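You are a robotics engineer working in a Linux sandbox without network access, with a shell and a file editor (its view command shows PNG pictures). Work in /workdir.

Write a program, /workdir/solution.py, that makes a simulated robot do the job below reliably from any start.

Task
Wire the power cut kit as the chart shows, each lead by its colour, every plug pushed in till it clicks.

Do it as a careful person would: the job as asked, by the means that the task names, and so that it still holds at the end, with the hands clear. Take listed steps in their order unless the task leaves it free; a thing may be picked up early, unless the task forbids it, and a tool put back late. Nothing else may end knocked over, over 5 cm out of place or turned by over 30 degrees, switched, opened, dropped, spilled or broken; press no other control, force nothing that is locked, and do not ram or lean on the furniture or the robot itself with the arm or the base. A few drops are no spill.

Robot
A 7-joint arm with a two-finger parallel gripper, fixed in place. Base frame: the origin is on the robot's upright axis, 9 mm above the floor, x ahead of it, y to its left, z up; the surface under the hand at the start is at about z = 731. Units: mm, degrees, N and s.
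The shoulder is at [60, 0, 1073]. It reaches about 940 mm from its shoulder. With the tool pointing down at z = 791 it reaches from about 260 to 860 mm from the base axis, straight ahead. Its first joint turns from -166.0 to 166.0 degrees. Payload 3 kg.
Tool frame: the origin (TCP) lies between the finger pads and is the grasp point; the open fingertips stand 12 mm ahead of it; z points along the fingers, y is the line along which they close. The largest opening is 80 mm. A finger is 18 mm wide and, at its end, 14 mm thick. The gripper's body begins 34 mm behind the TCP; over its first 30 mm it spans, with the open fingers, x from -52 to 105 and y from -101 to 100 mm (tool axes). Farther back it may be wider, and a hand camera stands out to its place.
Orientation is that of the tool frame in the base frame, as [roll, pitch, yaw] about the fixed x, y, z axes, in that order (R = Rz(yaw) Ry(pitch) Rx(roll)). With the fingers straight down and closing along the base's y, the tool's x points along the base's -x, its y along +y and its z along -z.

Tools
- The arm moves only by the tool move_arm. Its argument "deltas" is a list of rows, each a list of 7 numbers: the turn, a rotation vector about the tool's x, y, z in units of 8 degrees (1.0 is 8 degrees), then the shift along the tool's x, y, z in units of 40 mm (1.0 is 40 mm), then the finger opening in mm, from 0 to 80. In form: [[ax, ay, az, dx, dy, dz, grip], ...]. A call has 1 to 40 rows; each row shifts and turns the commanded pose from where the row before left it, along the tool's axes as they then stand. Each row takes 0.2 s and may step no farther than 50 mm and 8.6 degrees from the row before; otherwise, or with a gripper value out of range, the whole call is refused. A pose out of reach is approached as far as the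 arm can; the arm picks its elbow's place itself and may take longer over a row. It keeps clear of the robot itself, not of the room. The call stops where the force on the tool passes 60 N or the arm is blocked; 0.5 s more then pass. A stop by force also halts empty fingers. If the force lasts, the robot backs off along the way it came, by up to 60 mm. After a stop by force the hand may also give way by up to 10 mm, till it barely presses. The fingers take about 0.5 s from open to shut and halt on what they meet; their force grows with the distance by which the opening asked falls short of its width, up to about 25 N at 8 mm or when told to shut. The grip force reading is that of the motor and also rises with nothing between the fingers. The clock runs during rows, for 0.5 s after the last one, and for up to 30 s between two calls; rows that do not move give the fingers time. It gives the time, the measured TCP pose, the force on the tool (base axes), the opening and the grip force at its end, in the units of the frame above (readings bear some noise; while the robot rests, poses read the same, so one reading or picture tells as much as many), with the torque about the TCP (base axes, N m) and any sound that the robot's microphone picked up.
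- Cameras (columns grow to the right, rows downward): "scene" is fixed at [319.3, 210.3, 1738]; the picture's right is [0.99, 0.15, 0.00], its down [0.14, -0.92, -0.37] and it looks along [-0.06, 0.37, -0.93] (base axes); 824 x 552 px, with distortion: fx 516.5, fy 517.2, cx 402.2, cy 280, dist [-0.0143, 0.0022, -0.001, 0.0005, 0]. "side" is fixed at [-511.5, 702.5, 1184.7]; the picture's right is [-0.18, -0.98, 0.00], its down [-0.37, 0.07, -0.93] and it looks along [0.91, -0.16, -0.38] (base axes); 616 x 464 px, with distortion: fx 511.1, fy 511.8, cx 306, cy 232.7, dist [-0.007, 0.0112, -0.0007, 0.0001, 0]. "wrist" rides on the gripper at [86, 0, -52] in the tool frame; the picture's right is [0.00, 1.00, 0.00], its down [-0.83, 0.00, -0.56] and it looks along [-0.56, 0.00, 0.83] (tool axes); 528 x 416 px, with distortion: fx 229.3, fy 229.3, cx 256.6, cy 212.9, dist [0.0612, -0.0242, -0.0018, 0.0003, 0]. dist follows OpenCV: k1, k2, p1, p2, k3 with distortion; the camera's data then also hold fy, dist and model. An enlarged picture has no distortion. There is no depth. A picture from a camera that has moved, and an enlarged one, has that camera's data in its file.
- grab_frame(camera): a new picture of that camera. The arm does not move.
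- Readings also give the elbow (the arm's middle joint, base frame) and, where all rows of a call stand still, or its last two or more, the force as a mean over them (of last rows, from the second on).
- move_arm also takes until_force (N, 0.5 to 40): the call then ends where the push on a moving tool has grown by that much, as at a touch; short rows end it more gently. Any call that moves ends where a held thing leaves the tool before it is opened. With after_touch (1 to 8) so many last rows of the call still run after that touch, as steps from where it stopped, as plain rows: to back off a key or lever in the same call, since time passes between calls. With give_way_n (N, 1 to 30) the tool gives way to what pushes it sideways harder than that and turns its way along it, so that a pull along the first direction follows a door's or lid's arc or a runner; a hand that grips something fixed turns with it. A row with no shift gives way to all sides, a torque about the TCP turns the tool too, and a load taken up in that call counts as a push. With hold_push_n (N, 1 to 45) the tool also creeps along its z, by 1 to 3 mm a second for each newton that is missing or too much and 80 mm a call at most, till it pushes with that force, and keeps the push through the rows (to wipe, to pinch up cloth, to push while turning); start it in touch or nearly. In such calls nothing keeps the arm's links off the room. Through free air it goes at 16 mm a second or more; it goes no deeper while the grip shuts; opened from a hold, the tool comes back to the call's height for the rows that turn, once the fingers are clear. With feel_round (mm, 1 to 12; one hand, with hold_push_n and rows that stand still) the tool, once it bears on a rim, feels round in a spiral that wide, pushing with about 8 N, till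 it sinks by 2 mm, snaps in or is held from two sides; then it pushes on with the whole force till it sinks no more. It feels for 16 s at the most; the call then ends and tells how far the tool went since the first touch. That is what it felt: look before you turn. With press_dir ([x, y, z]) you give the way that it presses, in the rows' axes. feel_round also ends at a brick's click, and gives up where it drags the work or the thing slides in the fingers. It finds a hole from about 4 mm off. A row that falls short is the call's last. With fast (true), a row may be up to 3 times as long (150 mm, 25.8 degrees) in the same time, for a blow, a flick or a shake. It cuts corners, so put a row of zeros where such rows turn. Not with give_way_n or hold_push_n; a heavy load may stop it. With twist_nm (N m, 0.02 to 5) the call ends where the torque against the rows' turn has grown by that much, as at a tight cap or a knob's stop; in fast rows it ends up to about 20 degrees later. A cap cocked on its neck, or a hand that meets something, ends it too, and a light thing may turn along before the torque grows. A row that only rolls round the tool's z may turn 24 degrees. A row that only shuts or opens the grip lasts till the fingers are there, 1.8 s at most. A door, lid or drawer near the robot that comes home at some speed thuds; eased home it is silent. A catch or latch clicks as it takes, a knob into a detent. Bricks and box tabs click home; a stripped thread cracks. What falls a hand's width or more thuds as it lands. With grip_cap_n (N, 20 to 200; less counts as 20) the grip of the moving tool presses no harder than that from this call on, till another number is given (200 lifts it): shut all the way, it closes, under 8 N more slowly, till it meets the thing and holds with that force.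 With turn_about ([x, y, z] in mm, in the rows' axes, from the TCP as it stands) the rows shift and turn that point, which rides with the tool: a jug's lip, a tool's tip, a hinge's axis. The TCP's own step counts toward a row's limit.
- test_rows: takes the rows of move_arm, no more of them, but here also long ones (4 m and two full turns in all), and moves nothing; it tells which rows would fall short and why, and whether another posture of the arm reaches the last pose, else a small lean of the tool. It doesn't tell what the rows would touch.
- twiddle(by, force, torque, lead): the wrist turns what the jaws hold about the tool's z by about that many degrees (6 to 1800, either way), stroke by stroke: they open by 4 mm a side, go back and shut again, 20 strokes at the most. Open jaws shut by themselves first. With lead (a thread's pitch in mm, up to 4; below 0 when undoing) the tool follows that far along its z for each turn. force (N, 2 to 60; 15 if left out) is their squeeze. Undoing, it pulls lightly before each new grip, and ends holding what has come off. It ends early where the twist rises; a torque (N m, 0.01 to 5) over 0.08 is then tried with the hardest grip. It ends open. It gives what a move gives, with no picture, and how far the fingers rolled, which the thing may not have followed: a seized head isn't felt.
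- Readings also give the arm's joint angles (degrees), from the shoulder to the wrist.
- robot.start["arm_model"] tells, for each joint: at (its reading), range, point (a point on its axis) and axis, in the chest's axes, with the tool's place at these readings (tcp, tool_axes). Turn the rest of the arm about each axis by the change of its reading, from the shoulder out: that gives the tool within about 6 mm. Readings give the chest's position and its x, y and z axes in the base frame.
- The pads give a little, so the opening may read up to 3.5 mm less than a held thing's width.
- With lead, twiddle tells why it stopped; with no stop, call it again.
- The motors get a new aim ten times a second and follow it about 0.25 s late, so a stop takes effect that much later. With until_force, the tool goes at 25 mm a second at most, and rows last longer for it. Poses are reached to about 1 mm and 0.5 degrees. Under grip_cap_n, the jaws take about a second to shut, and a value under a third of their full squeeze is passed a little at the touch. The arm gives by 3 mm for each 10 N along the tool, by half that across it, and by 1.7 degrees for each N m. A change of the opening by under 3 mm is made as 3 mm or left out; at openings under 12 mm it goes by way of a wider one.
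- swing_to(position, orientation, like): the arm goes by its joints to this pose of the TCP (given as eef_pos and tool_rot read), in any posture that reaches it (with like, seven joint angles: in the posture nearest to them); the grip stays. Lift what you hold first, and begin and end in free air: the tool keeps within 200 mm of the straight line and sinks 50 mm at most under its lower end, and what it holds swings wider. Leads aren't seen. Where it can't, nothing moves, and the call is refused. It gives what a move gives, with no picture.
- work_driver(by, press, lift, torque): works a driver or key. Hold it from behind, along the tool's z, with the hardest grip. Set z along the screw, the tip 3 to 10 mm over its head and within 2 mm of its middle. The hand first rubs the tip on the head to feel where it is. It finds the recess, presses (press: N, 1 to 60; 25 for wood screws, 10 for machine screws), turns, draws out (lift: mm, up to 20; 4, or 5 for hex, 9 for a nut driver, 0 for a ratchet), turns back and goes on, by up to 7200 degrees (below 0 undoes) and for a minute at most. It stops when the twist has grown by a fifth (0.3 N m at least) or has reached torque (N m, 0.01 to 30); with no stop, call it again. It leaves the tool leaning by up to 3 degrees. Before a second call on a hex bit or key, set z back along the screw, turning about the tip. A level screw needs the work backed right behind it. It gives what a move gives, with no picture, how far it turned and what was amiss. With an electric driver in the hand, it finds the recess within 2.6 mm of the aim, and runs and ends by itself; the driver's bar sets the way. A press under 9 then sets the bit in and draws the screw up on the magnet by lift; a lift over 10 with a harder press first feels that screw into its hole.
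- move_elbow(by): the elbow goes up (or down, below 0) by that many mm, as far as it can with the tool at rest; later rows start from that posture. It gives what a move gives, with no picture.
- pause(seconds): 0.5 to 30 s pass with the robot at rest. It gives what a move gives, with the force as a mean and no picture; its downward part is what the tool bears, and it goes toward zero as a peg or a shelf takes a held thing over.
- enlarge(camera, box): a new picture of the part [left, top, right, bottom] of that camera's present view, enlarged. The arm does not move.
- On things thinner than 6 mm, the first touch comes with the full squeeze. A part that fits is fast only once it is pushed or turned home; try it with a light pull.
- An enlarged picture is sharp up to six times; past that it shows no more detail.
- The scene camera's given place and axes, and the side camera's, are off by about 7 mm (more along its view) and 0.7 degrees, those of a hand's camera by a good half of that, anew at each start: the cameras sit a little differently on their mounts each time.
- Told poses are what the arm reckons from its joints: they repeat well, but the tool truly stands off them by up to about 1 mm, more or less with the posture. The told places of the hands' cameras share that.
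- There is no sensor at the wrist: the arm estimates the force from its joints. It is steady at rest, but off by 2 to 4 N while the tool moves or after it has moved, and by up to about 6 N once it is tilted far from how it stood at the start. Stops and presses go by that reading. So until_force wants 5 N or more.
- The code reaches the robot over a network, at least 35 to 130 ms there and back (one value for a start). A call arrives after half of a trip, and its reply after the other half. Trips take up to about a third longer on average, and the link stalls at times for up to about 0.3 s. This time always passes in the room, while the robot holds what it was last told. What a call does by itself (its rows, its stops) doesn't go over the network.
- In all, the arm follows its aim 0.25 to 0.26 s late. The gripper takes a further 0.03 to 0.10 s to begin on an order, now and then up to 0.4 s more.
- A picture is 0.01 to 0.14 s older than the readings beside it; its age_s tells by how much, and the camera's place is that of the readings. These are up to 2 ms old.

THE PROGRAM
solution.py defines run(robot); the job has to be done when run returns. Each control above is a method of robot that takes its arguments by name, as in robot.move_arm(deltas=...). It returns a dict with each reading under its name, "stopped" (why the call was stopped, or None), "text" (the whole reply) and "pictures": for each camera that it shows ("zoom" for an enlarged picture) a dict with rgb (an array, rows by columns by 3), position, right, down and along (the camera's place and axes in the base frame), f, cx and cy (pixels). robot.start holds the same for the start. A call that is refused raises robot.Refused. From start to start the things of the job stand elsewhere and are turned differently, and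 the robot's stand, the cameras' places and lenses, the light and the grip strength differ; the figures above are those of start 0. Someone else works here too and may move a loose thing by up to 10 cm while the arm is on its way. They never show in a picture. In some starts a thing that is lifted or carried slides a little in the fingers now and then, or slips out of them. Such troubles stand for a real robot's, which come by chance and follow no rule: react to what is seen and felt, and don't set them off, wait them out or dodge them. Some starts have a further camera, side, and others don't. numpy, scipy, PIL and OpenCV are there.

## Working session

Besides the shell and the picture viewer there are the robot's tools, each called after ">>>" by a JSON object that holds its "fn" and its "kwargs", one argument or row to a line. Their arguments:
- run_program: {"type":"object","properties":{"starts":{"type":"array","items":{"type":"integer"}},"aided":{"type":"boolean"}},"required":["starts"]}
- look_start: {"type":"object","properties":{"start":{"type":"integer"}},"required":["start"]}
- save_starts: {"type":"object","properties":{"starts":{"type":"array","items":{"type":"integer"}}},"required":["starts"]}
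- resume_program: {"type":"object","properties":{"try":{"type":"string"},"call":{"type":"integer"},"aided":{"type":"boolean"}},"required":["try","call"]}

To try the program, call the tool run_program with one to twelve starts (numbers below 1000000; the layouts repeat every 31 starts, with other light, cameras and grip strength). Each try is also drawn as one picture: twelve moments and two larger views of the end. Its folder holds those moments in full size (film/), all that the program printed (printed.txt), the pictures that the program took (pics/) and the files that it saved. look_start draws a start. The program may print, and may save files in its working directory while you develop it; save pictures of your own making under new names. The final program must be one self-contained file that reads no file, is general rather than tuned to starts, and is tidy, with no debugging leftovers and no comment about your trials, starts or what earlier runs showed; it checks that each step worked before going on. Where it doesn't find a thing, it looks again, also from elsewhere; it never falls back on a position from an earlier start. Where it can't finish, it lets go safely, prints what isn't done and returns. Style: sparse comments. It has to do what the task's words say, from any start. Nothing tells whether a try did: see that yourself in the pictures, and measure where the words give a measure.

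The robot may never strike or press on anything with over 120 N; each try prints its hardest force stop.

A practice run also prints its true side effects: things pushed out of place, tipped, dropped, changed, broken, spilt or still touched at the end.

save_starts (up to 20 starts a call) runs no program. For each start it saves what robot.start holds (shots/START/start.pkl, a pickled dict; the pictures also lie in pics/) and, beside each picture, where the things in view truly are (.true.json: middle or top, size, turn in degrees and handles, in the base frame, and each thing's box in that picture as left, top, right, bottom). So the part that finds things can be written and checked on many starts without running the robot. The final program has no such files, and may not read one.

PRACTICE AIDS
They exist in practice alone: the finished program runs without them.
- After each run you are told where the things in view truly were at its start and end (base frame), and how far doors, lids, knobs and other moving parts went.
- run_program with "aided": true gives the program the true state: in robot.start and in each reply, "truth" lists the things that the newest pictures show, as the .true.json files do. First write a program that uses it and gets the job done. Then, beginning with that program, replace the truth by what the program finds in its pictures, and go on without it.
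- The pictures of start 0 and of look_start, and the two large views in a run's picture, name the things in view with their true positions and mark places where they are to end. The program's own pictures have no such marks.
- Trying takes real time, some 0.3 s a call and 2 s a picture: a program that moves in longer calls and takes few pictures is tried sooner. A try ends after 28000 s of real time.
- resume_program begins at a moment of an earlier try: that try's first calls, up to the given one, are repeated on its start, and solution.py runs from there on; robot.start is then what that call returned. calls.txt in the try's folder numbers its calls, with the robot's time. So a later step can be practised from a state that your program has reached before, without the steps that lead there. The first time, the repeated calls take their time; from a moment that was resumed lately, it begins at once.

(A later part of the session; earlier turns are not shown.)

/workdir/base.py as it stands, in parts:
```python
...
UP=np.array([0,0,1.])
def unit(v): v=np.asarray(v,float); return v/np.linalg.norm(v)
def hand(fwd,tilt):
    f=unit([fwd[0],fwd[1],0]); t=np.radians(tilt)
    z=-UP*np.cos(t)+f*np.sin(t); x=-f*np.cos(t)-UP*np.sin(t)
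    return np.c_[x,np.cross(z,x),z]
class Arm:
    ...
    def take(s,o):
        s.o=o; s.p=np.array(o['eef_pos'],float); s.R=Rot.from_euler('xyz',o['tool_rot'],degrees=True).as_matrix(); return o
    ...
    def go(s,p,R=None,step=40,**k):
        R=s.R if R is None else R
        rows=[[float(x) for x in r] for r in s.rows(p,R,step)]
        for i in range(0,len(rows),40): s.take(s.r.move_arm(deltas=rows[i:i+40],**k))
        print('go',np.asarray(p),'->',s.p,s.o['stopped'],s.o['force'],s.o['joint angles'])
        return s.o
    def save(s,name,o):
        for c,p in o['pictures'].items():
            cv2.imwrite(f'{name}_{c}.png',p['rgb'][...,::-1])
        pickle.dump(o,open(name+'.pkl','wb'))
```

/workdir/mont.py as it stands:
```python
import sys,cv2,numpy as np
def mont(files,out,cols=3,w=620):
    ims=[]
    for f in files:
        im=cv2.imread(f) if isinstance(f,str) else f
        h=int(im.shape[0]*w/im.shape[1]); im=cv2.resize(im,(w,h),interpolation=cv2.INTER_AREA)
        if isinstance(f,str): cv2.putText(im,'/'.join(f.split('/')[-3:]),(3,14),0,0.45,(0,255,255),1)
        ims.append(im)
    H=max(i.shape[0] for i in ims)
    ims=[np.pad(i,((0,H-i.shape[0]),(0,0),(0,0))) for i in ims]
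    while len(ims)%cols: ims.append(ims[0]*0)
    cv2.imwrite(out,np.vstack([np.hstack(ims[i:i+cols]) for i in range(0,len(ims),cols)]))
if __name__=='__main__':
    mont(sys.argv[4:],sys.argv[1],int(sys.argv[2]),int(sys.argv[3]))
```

View /workdir/v/a.jpg

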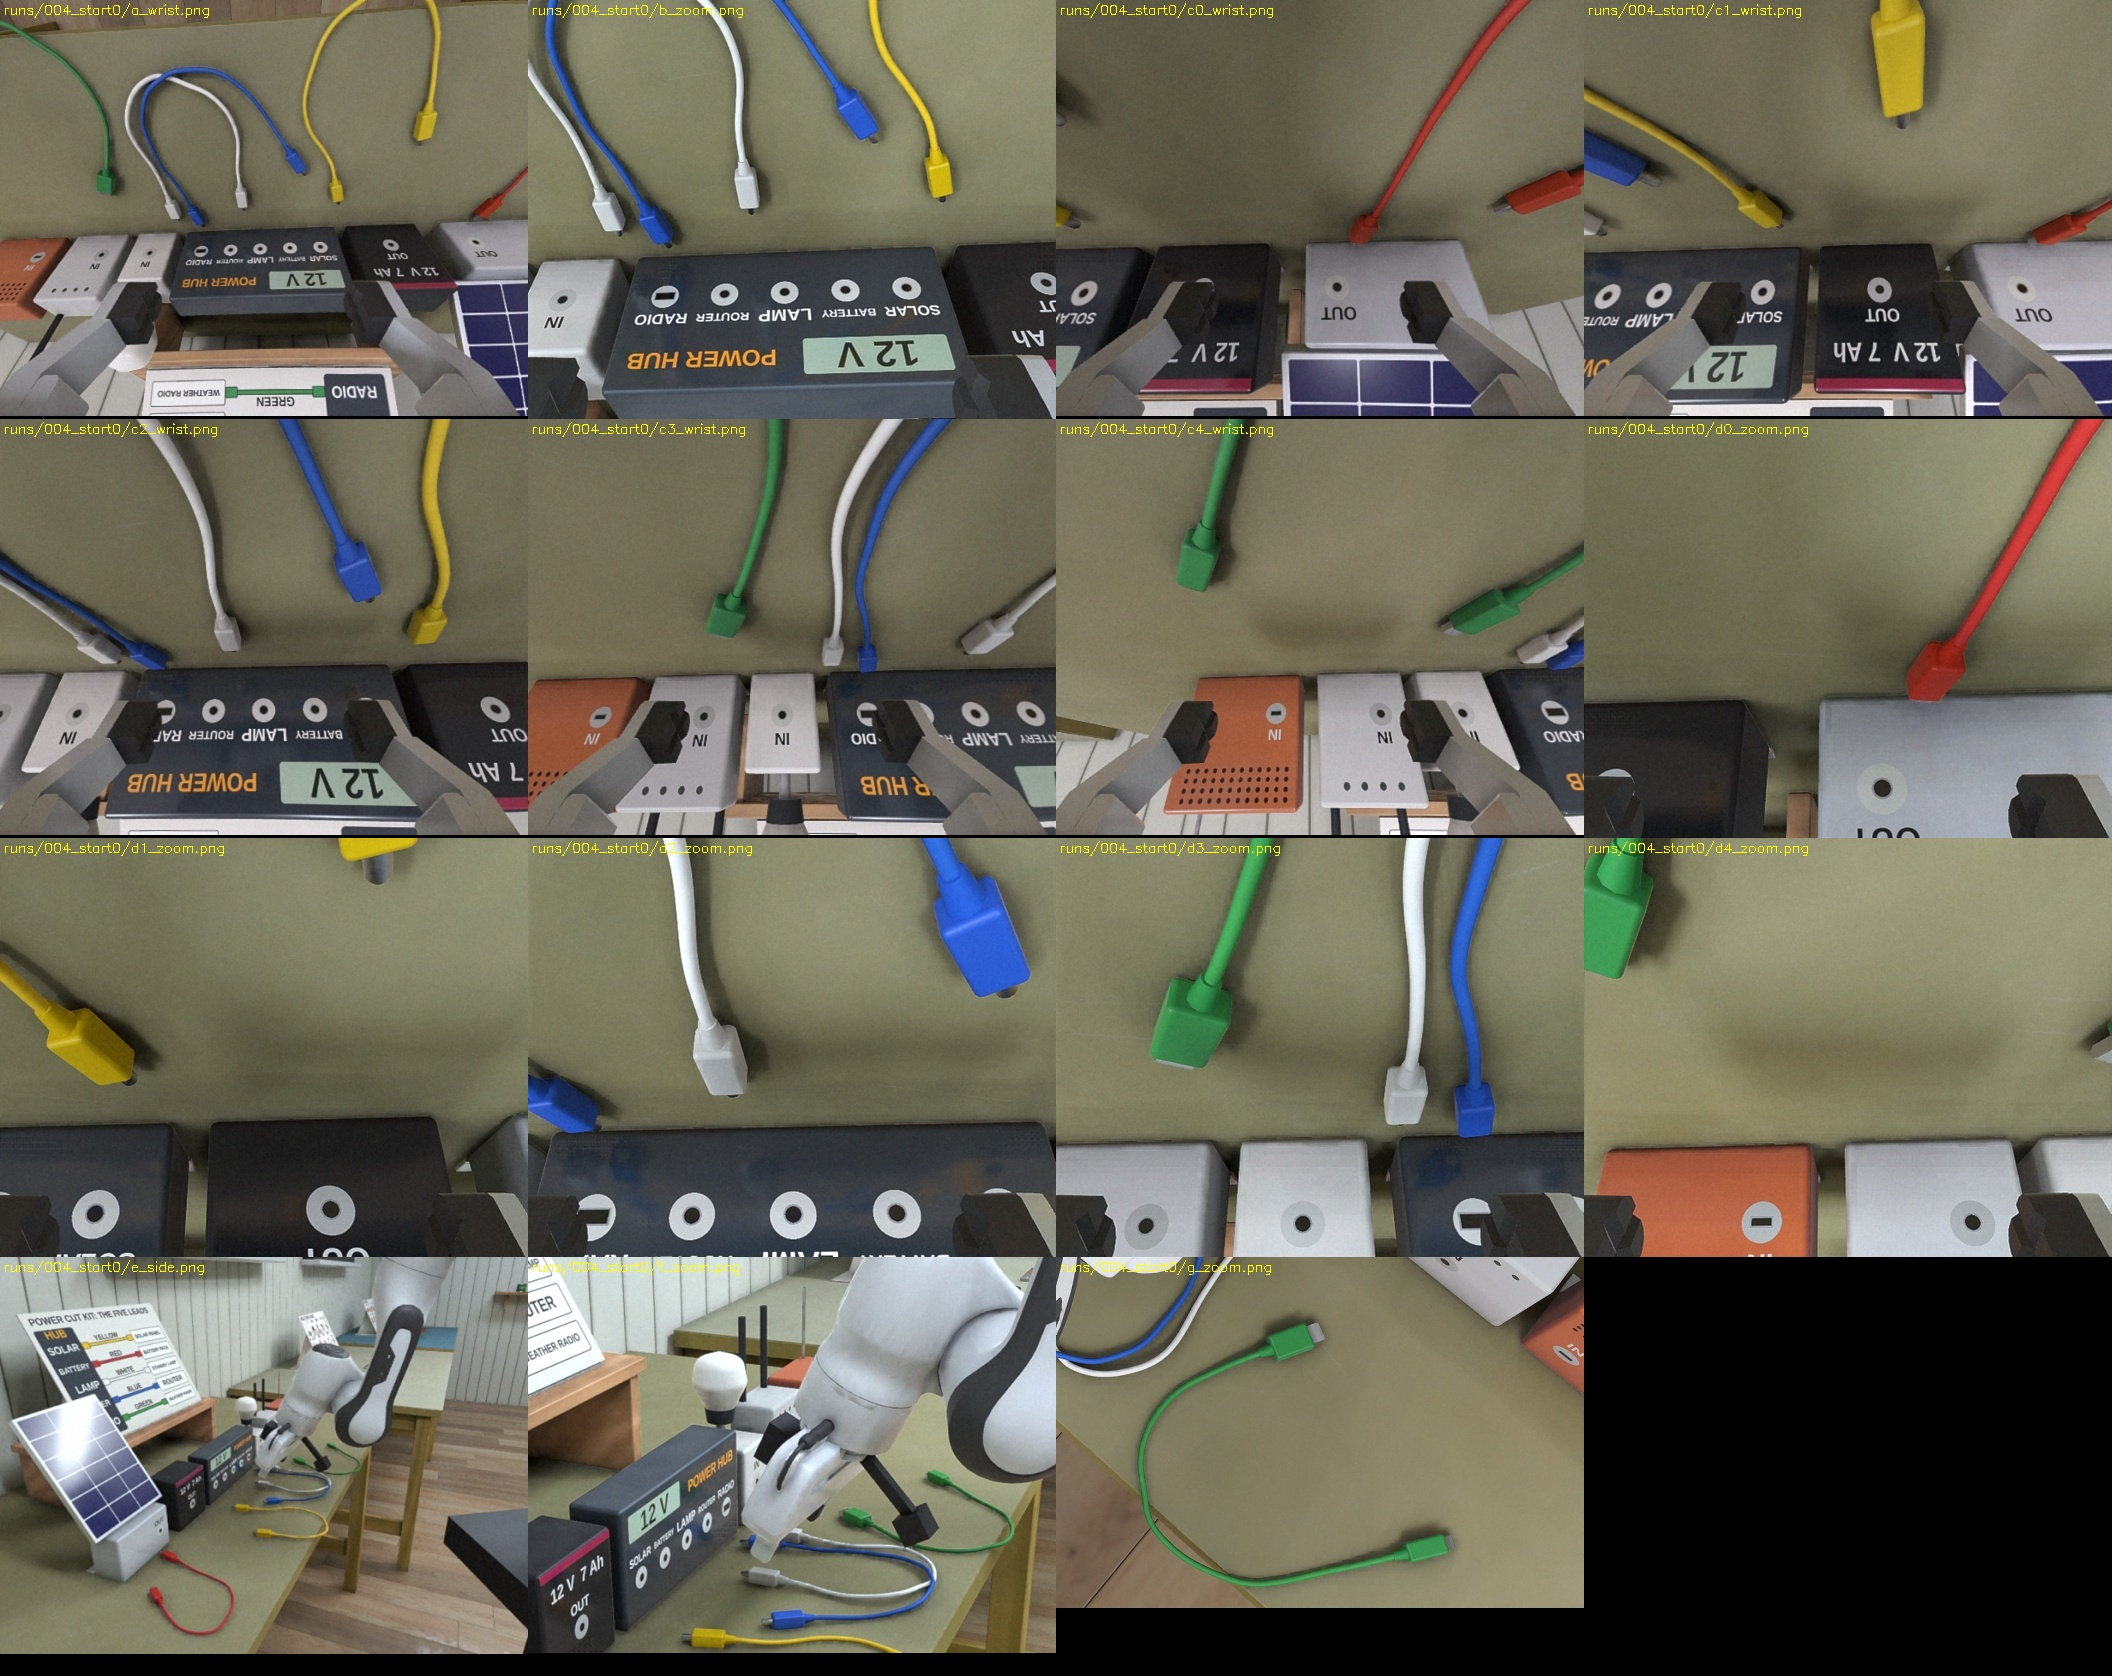

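View /workdir/runs/004_start0/film.png

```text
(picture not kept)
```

```bash
cd /workdir; cat > cam.py <<'E'
import numpy as np,cv2,pickle
np.set_printoptions(precision=2,suppress=True,linewidth=200)
class Cam:
    def __init__(s,p):
        s.rgb=p['rgb']; s.c=np.array(p['position'],float); R=np.array([p['right'],p['down'],p['along']],float)
        U,_,V=np.linalg.svd(R); s.R=U@V
        s.K=np.array([[p['f'],0,p['cx']],[0,p.get('fy',p['f']),p['cy']],[0,0,1.]]); s.d=np.array(p.get('dist',np.zeros(5)),float)
    def ray(s,uv):
        q=cv2.undistortPoints(np.array(uv,float).reshape(-1,1,2),s.K,s.d).reshape(-1,2)
        r=np.c_[q,np.ones(len(q))]@s.R
        return r/np.linalg.norm(r,axis=1)[:,None]
    def proj(s,P):
        return cv2.projectPoints((np.array(P,float).reshape(-1,3)-s.c)@s.R.T,np.zeros(3),np.zeros(3),s.K,s.d)[0].reshape(-1,2)
def load(f):
    o=pickle.load(open(f,'rb')); return Cam(list(o['pictures'].values())[0])
def tri(L):
    A=np.zeros((3,3));b=np.zeros(3)
    for c,r in L:
        M=np.eye(3)-np.outer(r,r);A+=M;b+=M@c
    p=np.linalg.solve(A,b)
    return p,[np.linalg.norm(np.cross(p-c,r)).round(2) for c,r in L]
E
cat > t1.py <<'E'
from cam import *
R='runs/004_start0/'
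C={n:load(R+n+'.pkl') for n in 'a b c0 c1 c2 c3 c4'.split()}
off={'a':(0,0),'b':(528,0),'c0':(1056,0),'c1':(1584,0),'c2':(0,419),'c3':(528,419),'c4':(1056,419)}
S={'solar':{'a':(477,242),'c0':(1337,287),'c1':(2022,288)},
'batt':{'a':(391,245),'c1':(1879,290),'c2':(495,709)},
'h0':{'b':(906,287),'c1':(1763,292),'c0':(1084,293)},
'h1':{'b':(845,290),'c2':(315,709),'c3':(1030,713)},
'h2':{'b':(784,292),'c2':(263,710),'c3':(976,714),'c1':(1659,295)},
'h3':{'b':(724,294),'c2':(213,710),'c1':(1608,296)},
'h4':{'b':(665,297),'c4':(1555,712)},
'lamp':{'b':(563,299),'c2':(77,714),'c3':(782,715),'c4':(1463,713)},
'router':{'a':(104,254),'c3':(703,716),'c4':(1381,713)},
'radio':{'a':(37,256),'c3':(600,717),'c4':(1276,713)}}
P={}
for k,v in S.items():
    p,e=tri([(C[n].c,C[n].ray(np.array(uv)-off[n])[0]) for n,uv in v.items()]);P[k]=p;print(k,p,np.array(e))
u=P['radio']-P['solar'];u[2]=0;u/=np.linalg.norm(u);f=np.cross([0,0,1],u)
print(u,f)
for k in P: print(k,np.array([(P[k]-P['h2'])@u,(P[k]-P['h2'])@f,P[k][2]-731]))
import json
for t in json.load(open('shots/0/pics/000_scene.true.json'))['things']:
    q=np.array(t['centre'])-P['h2'];print(t['name'],np.array([q@u,q@f]))
E
python3 t1.py; python3 -c "
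import pickle;print(pickle.load(open('runs/004_start0/a.pkl','rb'))['truth'][:3])"
```

```text
solar [158.75 771.67 768.83] [1.18 0.44 0.95]
batt [249.44 713.55 769.11] [0.88 0.67 0.85]
h0 [328.12 662.36 768.99] [0.05 0.39 0.39]
h1 [363.83 641.18 768.07] [0.4  0.24 0.27]
h2 [398.63 616.46 769.18] [0.51 0.49 0.49 0.32]
h3 [434.43 594.01 768.83] [0.45 0.73 0.47]
h4 [469.52 572.12 768.62] [0.86 0.86]
lamp [530.33 531.08 768.87] [0.49 0.35 0.27 0.66]
router [587.98 495.29 767.59] [1.77 2.06 0.39]
radio [665.62 443.88 766.78] [0.17 0.25 0.42]
[ 0.84 -0.54  0.  ] [ 0.54  0.84 -0.  ]
solar [-285.71    0.07   37.83]
batt [-178.      0.51   38.11]
h0 [-84.13   0.25  37.99]
h1 [-42.65   1.86  37.07]
h2 [ 0.    0.   38.18]
h3 [42.25  0.59 37.83]
h4 [83.61  1.26 37.62]
lamp [156.95  -0.18  37.87]
router [224.8    1.07  36.59]
radio [317.91   0.07  35.78]
yellow lead [-101.13 -190.99]
yellow plug [-175.69 -147.51]
yellow plug [-104.95  -67.23]
red lead [-376.59 -133.34]
red plug [-400.33  -65.33]
red plug [-307.96  -25.84]
white lead [  71.14 -149.85]
white plug [ 17.98 -63.95]
white plug [113.35 -47.53]
blue lead [  57.46 -156.32]
blue plug [ -50.68 -114.31]
blue plug [ 85.25 -33.55]
green lead [ 208.57 -200.31]
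green plug [180.05 -97.28]
green plug [ 321.68 -145.02]
[{'name': 'yellow lead', 'centre': [210.0, 511.0, 733.0], 'corners': [[164.0, 569.0, 737.0], [160.0, 471.0, 732.0], [235.0, 473.0, 733.0], [269.0, 597.0, 737.0]], 'top_z': 737.0}, {'name': 'yellow plug', 'centre': [171.0, 588.0, 737.0], 'size': [13.0, 12.0, 45.0], 'yaw': -19.0, 'tilt': 90, 'foot_top_z': [731.0, 743.0]}, {'name': 'yellow plug', 'centre': [274.0, 617.0, 737.0], 'size': [13.0, 12.0, 45.0], 'yaw': -16.0, 'tilt': 90, 'foot_top_z': [731.0, 743.0]}]
```

```bash
cd /workdir; cat base.py cam.py > solution.py; cat >> solution.py <<'E'
def zoom(robot,cam,name,P,half):
    u,v=cam.proj(P)[0]; h,w=cam.rgb.shape[:2]
    return robot.enlarge(camera=name,box=[int(u-half),int(v-half*h/w),int(u+half),int(v+half*h/w)])
def run(robot):
    a=Arm(robot)
    side=Cam(robot.start['pictures']['side'])
    p=np.array([50,560,1130.]); d=unit((p-side.c)*[1,1,0]); l=np.cross(UP,d)
    a.grip=13
    a.go(p,hand(l,0))
    a.save('a0',zoom(robot,side,'side',p+[0,0,70],130)); print(a.p,a.R); pickle.dump((a.p,a.R),open('p0.pkl','wb'))
    a.save('a1',zoom(robot,side,'side',p+[0,0,15],52))
    a.go(p,hand(d,0))
    a.save('a2',zoom(robot,side,'side',p+[0,0,70],130)); pickle.dump((a.p,a.R),open('p2.pkl','wb'))
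    a.save('a3',zoom(robot,side,'side',p+[0,0,15],52))
    a.save('a4',robot.grab_frame(camera='wrist'))
    f=unit([0.543,0.84,0]); u=np.array([f[1],-f[0],0])
    hub=np.array([398.6,616.5,769.])
    a.grip=80
    a.go(hub-150*f+[0,0,150],hand(f,10))
    for i,d in enumerate([0,84,318]):
        a.go(hub+u*d-50*f+[0,0,9],hand(f,25))
        o=robot.grab_frame(camera='wrist')
        a.save(f'b{i}',zoom(robot,Cam(o['pictures']['wrist']),'wrist',hub+u*d,44))
    for i,(q,yaw) in enumerate([([590,320,737.],-68),([497,437,737.],-62),([379,553,737.],-31)]):
        q=np.array(q); g=np.array([np.cos(np.radians(yaw+90)),np.sin(np.radians(yaw+90)),0])
        a.go(a.p*[1,1,0]+[0,0,900])
        a.go(q+[0,0,150]+f*60,hand(f,-20))
        o=robot.grab_frame(camera='wrist')
        a.save(f'c{i}',zoom(robot,Cam(o['pictures']['wrist']),'wrist',q,44))
E
```

```text
(no output)
```

>>> {"fn": "run_program", "kwargs": {
  "starts": [0],
  "aided": true
}}

```text
start 0: the program crashed; ended at 3 s after 2 calls; force stops 0; side effects: none; picture: runs/005_start0/film.png
truly, at the start (base frame, mm): yellow lead middle [210.0, 511.0, 733.0]; yellow plug middle [171.0, 588.0, 737.0], turned -19.0 degrees; yellow plug middle [274.0, 617.0, 737.0], turned -16.0 degrees; red lead middle [10.0, 709.0, 733.0]; red plug middle [27.0, 779.0, 737.0], turned -68.0 degrees; red plug middle [126.0, 762.0, 737.0], turned -46.0 degrees; white lead middle [377.0, 452.0, 736.0]; white plug middle [379.0, 553.0, 737.0], turned -31.0 degrees; white plug middle [468.0, 515.0, 737.0], turned -31.0 degrees; blue lead middle [362.0, 454.0, 735.0]; blue plug middle [294.0, 548.0, 737.0], turned 0.0 degrees; blue plug middle [452.0, 542.0, 737.0], turned -20.0 degrees; green lead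 middle [465.0, 335.0, 733.0]; green plug middle [497.0, 437.0, 737.0], turned -62.0 degrees; green plug middle [590.0, 320.0, 736.0], turned -68.0 degrees
truly, at the end (base frame, mm): yellow lead middle [210.0, 511.0, 733.0]; yellow plug middle [171.0, 588.0, 737.0], turned -19.0 degrees; yellow plug middle [274.0, 617.0, 737.0], turned -16.0 degrees; red lead middle [10.0, 709.0, 733.0]; red plug middle [27.0, 779.0, 737.0], turned -68.0 degrees; red plug middle [126.0, 762.0, 737.0], turned -46.0 degrees; white lead middle [377.0, 452.0, 736.0]; white plug middle [379.0, 553.0, 737.0], turned -31.0 degrees; white plug middle [468.0, 515.0, 737.0], turned -31.0 degrees; blue lead middle [362.0, 454.0, 735.0]; blue plug middle [294.0, 548.0, 737.0], turned 0.0 degrees; blue plug middle [452.0, 542.0, 737.0], turned -20.0 degrees; green lead middle [465.0, 335.0, 733.0]; green plug middle [497.0, 437.0, 737.0], turned -62.0 degrees; green plug middle [590.0, 320.0, 736.0], turned -68.0 degrees
go [  50.  560. 1130.] -> [  50.2  560.1 1130.2] None [0.2, -1.0, -1.9] [88.2, 0.2, 2.7, 109.4, 0.2, 70.7, 14.8]
Traceback (most recent call last):
  File "solution.py", line 59, in run
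    a.save('a0',zoom(robot,side,'side',p+[0,0,70],130)); print(a.p,a.R); pickle.dump((a.p,a.R),open('p0.pkl','wb'))
                ~~~~^^^^^^^^^^^^^^^^^^^^^^^^^^^^^^^^^^
  File "solution.py", line 52, in zoom
    return robot.enlarge(camera=name,box=[int(u-half),int(v-half*h/w),int(u+half),int(v+half*h/w)])
           ~~~~~~~~~~~~~^^^^^^^^^^^^^^^^^^^^^^^^^^^^^^^^^^^^^^^^^^^^^^^^^^^^^^^^^^^^^^^^^^^^^^^^^^^
Refused: -89 is not a number from 0 to 464
```

```bash
cd /workdir; sed -i 's/p=np.array(\[50,560,1130.\])/p=np.array([50,560,980.])/; s/    return robot.enlarge(camera=name/    u=np.clip(u,half,w-half); v=np.clip(v,half*h\/w,h-half*h\/w)\n    return robot.enlarge(camera=name/' solution.py
python3 - <<'E'
s=open('/workdir/solution.py').read()
s=s.replace("a.go(p,hand(l,0))","T=Rot.from_rotvec(l*np.radians(18)).as_matrix(); a.go(p,T@hand(l,0))").replace("a.go(p,hand(d,0))","a.go(p,T@hand(d,0))")
open('/workdir/solution.py','w').write(s)
E
```

```text
(no output)
```

>>> {"fn": "run_program", "kwargs": {
  "starts": [0],
  "aided": true
}}

```text
start 0: the program ran to its end; ended at 22 s after 29 calls; force stops 0; side effects: none; picture: runs/006_start0/film.png
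truly, at the start (base frame, mm): yellow lead middle [210.0, 511.0, 733.0]; yellow plug middle [171.0, 588.0, 737.0], turned -19.0 degrees; yellow plug middle [274.0, 617.0, 737.0], turned -16.0 degrees; red lead middle [10.0, 709.0, 733.0]; red plug middle [27.0, 779.0, 737.0], turned -68.0 degrees; red plug middle [126.0, 762.0, 737.0], turned -46.0 degrees; white lead middle [377.0, 452.0, 736.0]; white plug middle [379.0, 553.0, 737.0], turned -31.0 degrees; white plug middle [468.0, 515.0, 737.0], turned -31.0 degrees; blue lead middle [362.0, 454.0, 735.0]; blue plug middle [294.0, 548.0, 737.0], turned 0.0 degrees; blue plug middle [452.0, 542.0, 737.0], turned -20.0 degrees; green lead middle [465.0, 335.0, 733.0]; green plug middle [497.0, 437.0, 737.0], turned -62.0 degrees; green plug middle [590.0, 320.0, 736.0], turned -68.0 degrees
truly, at the end (base frame, mm): yellow lead middle [210.0, 511.0, 733.0]; yellow plug middle [171.0, 588.0, 737.0], turned -19.0 degrees; yellow plug middle [274.0, 617.0, 737.0], turned -16.0 degrees; red lead middle [10.0, 709.0, 733.0]; red plug middle [27.0, 779.0, 737.0], turned -68.0 degrees; red plug middle [126.0, 762.0, 737.0], turned -46.0 degrees; white lead middle [377.0, 452.0, 736.0]; white plug middle [379.0, 553.0, 737.0], turned -31.0 degrees; white plug middle [468.0, 515.0, 737.0], turned -31.0 degrees; blue lead middle [362.0, 454.0, 735.0]; blue plug middle [294.0, 548.0, 737.0], turned 0.0 degrees; blue plug middle [452.0, 542.0, 737.0], turned -20.0 degrees; green lead middle [465.0, 335.0, 733.0]; green plug middle [497.0, 437.0, 737.0], turned -62.0 degrees; green plug middle [590.0, 320.0, 736.0], turned -68.0 degrees; wiring chart middle [560.0, 870.0, 990.0], turned -34.0 degrees
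go [ 50. 560. 980.] -> [ 50.  560.5 980.3] None [0.1, -1.3, 0.0] [82.5, 7.3, 4.7, 124.9, 24.1, 46.6, -5.1]
[ 50.  560.5 980.3] [[-0.25 -0.92 -0.3 ]
 [-0.97  0.23  0.08]
 [-0.    0.31 -0.95]]
go [ 50. 560. 980.] -> [ 50.3 559.7 980.1] None [1.8, -0.2, 0.0] [84.9, 7.2, 2.3, 125.0, 24.1, 46.8, 85.3]
go [317.17 490.53 919.  ] -> [317.8 491.9 920.7] None [1.9, -1.9, -0.1] [71.0, 10.5, -8.4, 133.1, 1.5, 26.4, 4.0]
go [371.46 574.51 778.  ] -> [372.6 574.1 777.6] None [-0.3, -0.6, 0.3] [67.7, 41.5, -4.8, 117.3, 7.9, -3.3, 0.0]
go [442.   528.91 778.  ] -> [441.4 529.9 778.4] None [-0.6, -2.7, 0.3] [51.9, 41.2, 2.7, 117.8, 3.5, -4.3, -7.4]
go [638.52 401.87 778.  ] -> [638.5 401.7 778. ] None [1.6, 0.0, -0.2] [16.8, 48.5, 17.7, 104.5, -4.4, 6.9, -26.7]
go [638.5 401.7 900. ] -> [638.3 401.4 899.5] None [1.3, -0.6, 1.4] [13.2, 33.6, 21.9, 109.0, -2.2, 17.2, -25.8]
go [622.57 370.39 887.  ] -> [622.8 370.4 887.9] None [2.0, 0.0, -1.5] [28.5, 46.0, 9.8, 74.8, -14.1, 79.0, -15.4]
go [622.8 370.4 900. ] -> [622.8 370.2 899.2] None [0.1, -1.0, -2.1] [28.4, 45.1, 9.9, 74.7, -14.0, 80.0, -15.6]
go [529.57 487.39 887.  ] -> [529.8 487.5 886.5] None [1.8, -0.4, -1.6] [38.3, 48.1, 13.0, 71.7, -12.9, 81.3, -4.4]
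go [529.8 487.5 900. ] -> [529.2 487.3 900.7] None [1.3, 0.8, -0.6] [38.2, 47.0, 13.2, 71.6, -12.6, 82.4, -4.6]
go [411.57 603.39 887.  ] -> [411.6 603.8 886.6] None [-0.3, -0.9, -2.6] [50.3, 54.6, 15.8, 60.7, -11.4, 86.3, 7.4]
```

```bash
cd /workdir; cat > t2.py <<'E'
from cam import *
from mont import mont
R='runs/006_start0/'
ims=[]
for n,pp,ax,st in [('a0','p0',0,20),('a1','p0',0,10),('a2','p2',1,20),('a3','p2',1,10)]:
    c=load(R+n+'.pkl'); p,M=pickle.load(open(R+pp+'.pkl','rb'))
    im=cv2.resize(c.rgb[...,::-1],None,fx=1.5,fy=1.5)
    for i in range(-140,141,st):
        for j in range(-200,41,st):
            u=(c.proj(p+M[:,ax]*i+M[:,2]*j)[0]+.5)*1.5-.5
            cv2.circle(im,tuple(u.round().astype(int)),3 if i==0 or j==0 else 1,(0,0,255),-1)
    ims.append(im)
mont(ims,'v/a.jpg',2,924)
import glob
mont([R+'a4_wrist.png']+sorted(glob.glob(R+'[bc]?_zoom.png')),'v/b.jpg',4,500)
E
python3 t2.py
```

```text
(no output)
```

View /workdir/v/a.jpg

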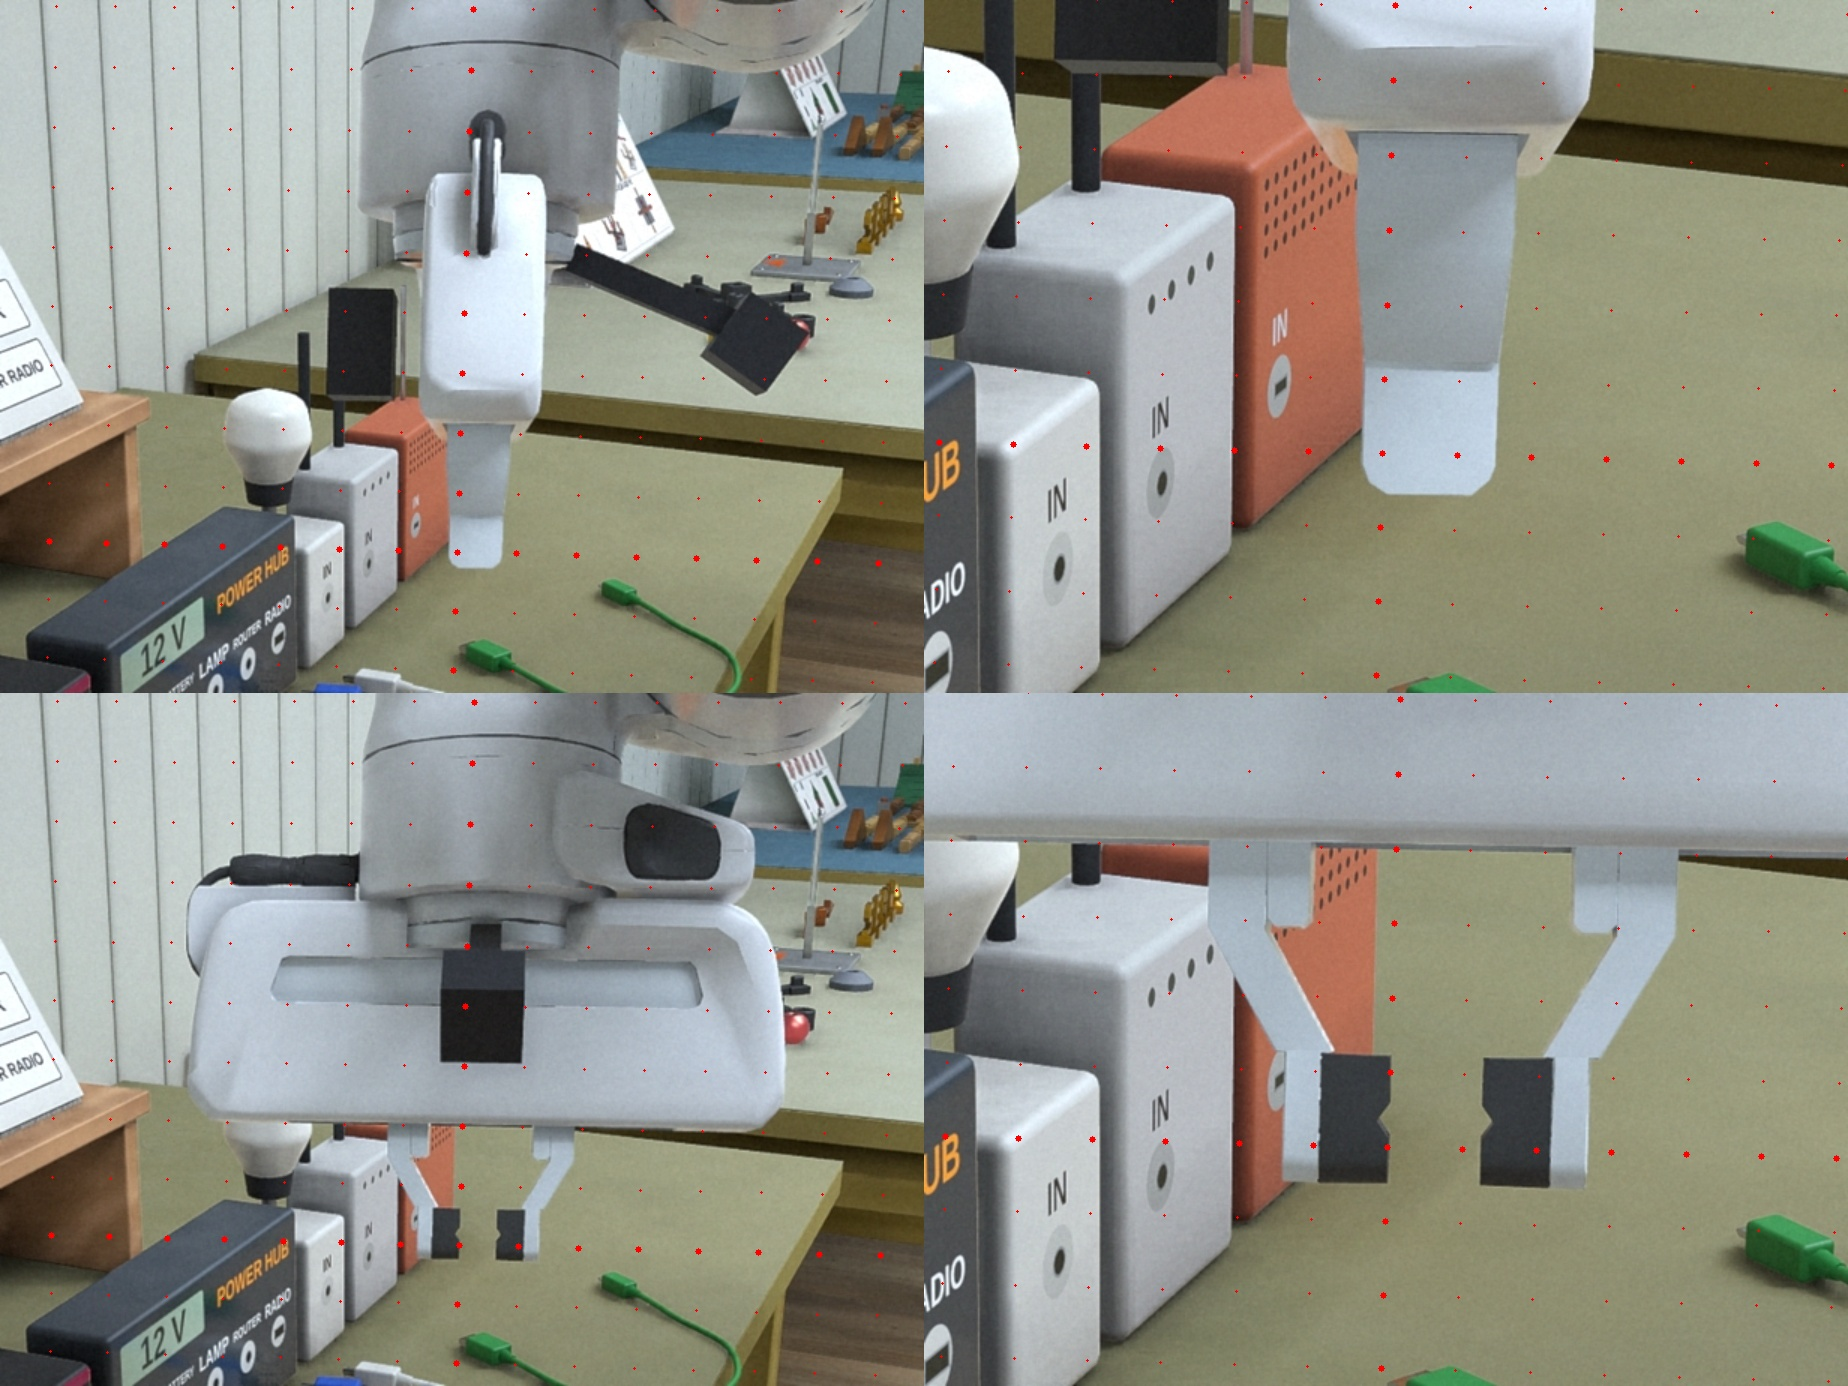

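View /workdir/v/b.jpg

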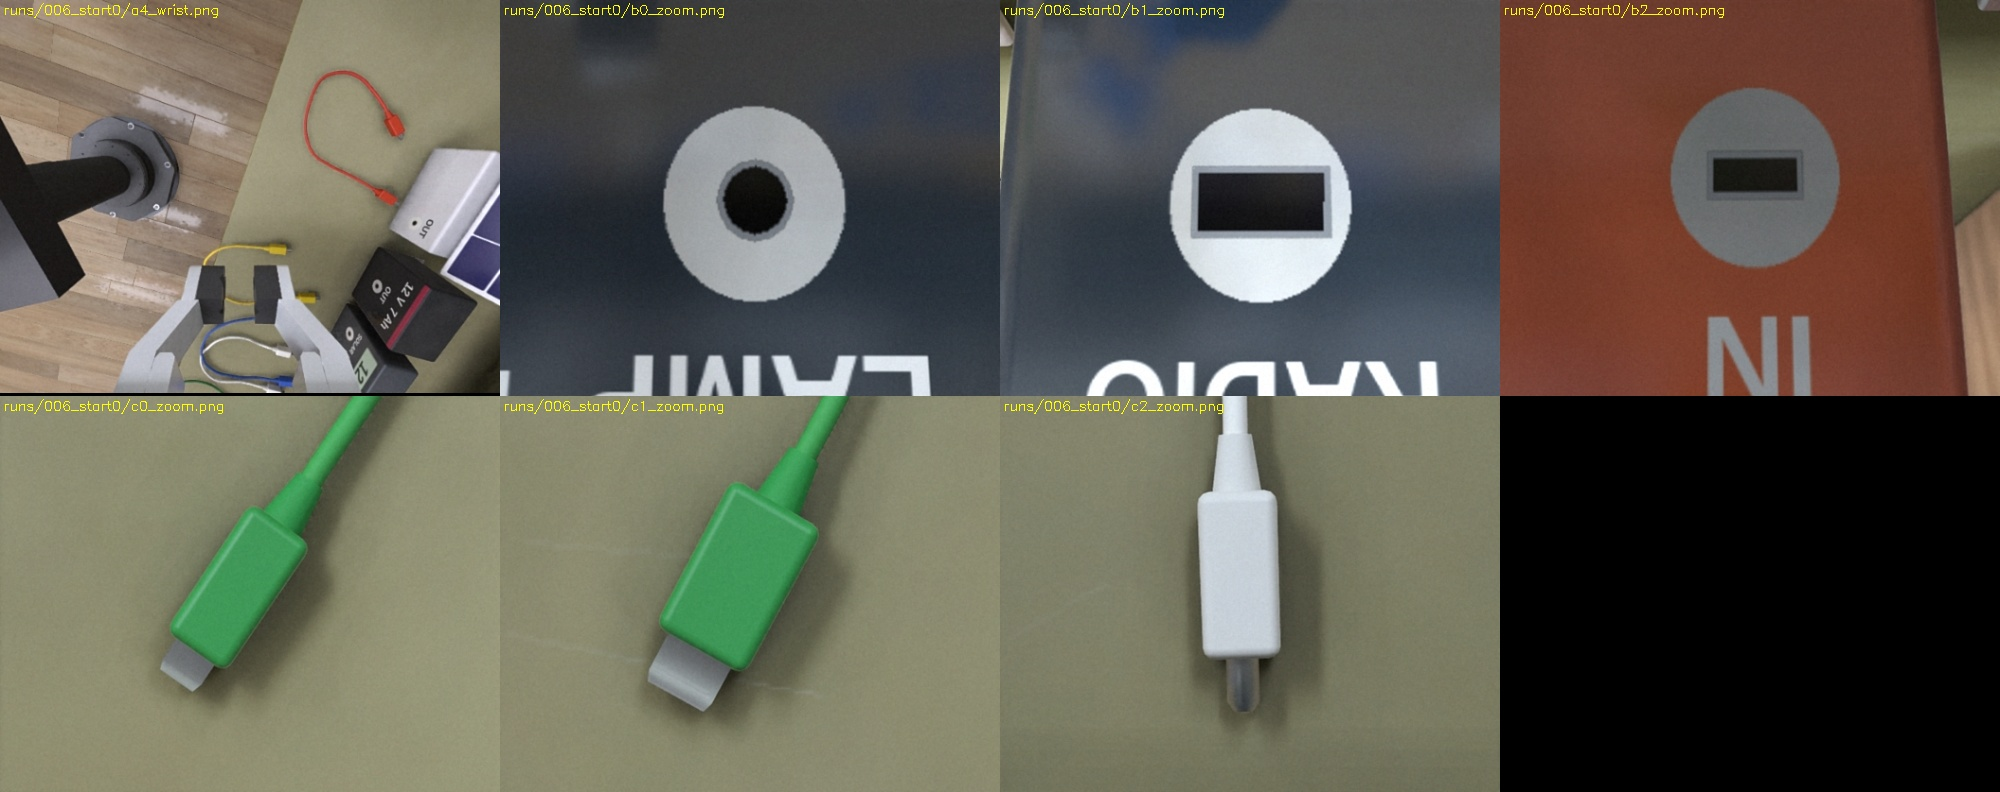

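```bash
cd /workdir; cat > t3.py <<'E'
from cam import *
R='runs/004_start0/'
f=np.array([0.543,0.84,0]);f/=np.linalg.norm(f); u=np.array([f[1],-f[0],0]);hub=np.array([398.6,616.5,731.])
X,Z=np.meshgrid(np.arange(-420,460,.5),np.arange(190,-10,-.5))
P=hub+X[...,None]*u+Z[...,None]*[0,0,1]
out=np.zeros(X.shape+(3,),np.uint8)
for n,a,b in [('c0',-420,-225),('c1',-225,-115),('c2',-115,120),('c3',120,190),('c4',190,460)]:
    c=load(R+n+'.pkl'); m=c.proj(P).reshape(*X.shape,2).astype(np.float32)
    im=cv2.remap(c.rgb[...,::-1],m,None,cv2.INTER_LINEAR); k=(X>=a)&(X<b); out[k]=im[k]
c=load(R+'a.pkl'); m=c.proj(P).reshape(*X.shape,2).astype(np.float32)
o2=cv2.remap(c.rgb[...,::-1],m,None,cv2.INTER_LINEAR)
for o in (out,o2):
  for z in range(0,181,20):
    for x in range(-400,460,20): cv2.circle(o,((x+420)*2,(190-z)*2),3 if z%100==0 and x%100==0 else 1,(0,255,0),-1)
cv2.imwrite('v/a.jpg',np.vstack([out,o2]))
E
python3 t3.py
```

```text
(no output)
```

View /workdir/v/a.jpg

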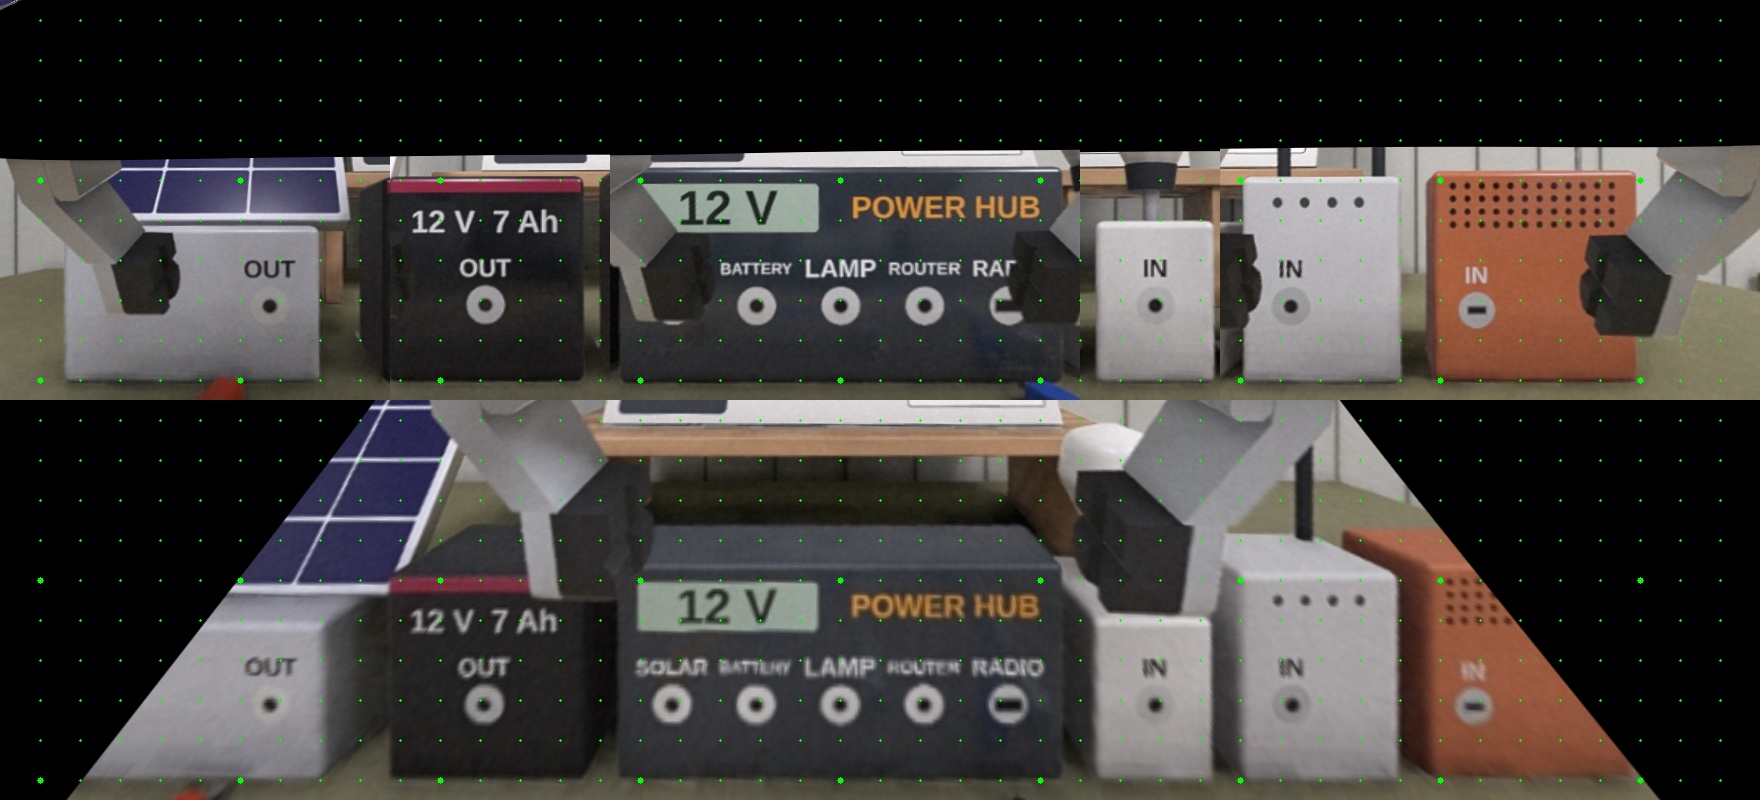

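```bash
cd /workdir; cat base.py cam.py > solution.py; cat >> solution.py <<'E'
def zoom(robot,cam,name,P,half):
    u,v=cam.proj(P)[0]; h,w=cam.rgb.shape[:2]
    u=np.clip(u,half,w-half); v=np.clip(v,half*h/w,h-half*h/w)
    return robot.enlarge(camera=name,box=[int(u-half),int(v-half*h/w),int(u+half),int(v+half*h/w)])
def run(robot):
    a=Arm(robot)
    side=Cam(robot.start['pictures']['side'])
    f=unit([0.543,0.84,0]); u=np.array([f[1],-f[0],0])
    hub=np.array([398.6,616.5,731.])
    W=lambda x,y,z: hub+u*x+f*y+UP*z
    L=lambda p: np.array([(p-hub)@u,(p-hub)@f,p[2]-731])
    F=lambda: np.array([a.o['force']@u,a.o['force']@f,a.o['force'][2]])
    a.grip=13
    a.go(W(-200,-120,200),hand(f,0))
    for th in (0,30,42):
        a.go(W(-235,-70,60),hand(f,th))
        a.go(W(-235,-70,0),step=2,until_force=6); print('DOWN',th,L(a.p),F(),a.o['moment'])
        if th==0: print(a.o['text'])
        a.go(W(-235,-70,60))
    for th in (0,20,30):
        a.go(W(-178,-70,60),hand(f,th)); a.go(W(-178,-70,30))
        a.go(W(-178,-10,30),step=2,until_force=6); print('FWD',th,L(a.p),F(),a.o['moment'])
        a.go(W(-178,-70,60))
    q=np.array([379,553,731.]); g=np.array([np.cos(np.radians(59)),np.sin(np.radians(59)),0])
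    a.grip=30
    a.go(W(-178,-90,100))
    a.go(q-10*g+UP*60,hand(g,28))
    a.save('a0',robot.grab_frame(camera='wrist'))
    a.go(q-10*g+UP*15.5,step=10)
    box=[190,240,322,344]
    a.save('a1',robot.enlarge(camera='wrist',box=[190,160,322,264]))
    a.save('a2',zoom(robot,side,'side',q,52))
    a.grip=0; a.take(robot.move_arm(deltas=[[0,0,0,0,0,0,0]])); print(a.o['text'])
    a.save('a3',robot.grab_frame(camera='wrist'))
    a.go(W(0,-45,47.5),hand(f,28),step=10)
    o=robot.grab_frame(camera='wrist'); a.save('a4',o); print([t for t in o['truth'] if t['name']=='white plug'])
    a.save('a5',robot.enlarge(camera='wrist',box=box))
    a.save('a6',zoom(robot,side,'side',a.p,52))
    for y in range(-36,-17,1):
        a.take(robot.move_arm(deltas=[[0,0,0,*(a.R.T@f*(9 if y==-36 else 1)/40),0]])); print(y,L(a.p),F(),a.o['moment'],a.o['stopped'],[k for k in a.o['text'].split('\n') if 'ound' in k or 'lick' in k])
    a.save('a7',robot.enlarge(camera='wrist',box=box))
    a.save('a8',zoom(robot,side,'side',a.p,52))
    a.grip=22; a.take(robot.move_arm(deltas=[[0,0,0,0,0,0,22]]))
    a.go(a.p-a.R[:,2]*50)
    a.save('a9',robot.grab_frame(camera='wrist'))
    a.save('b0',zoom(robot,side,'side',W(0,0,38),52))
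E
```

```text
(no output)
```

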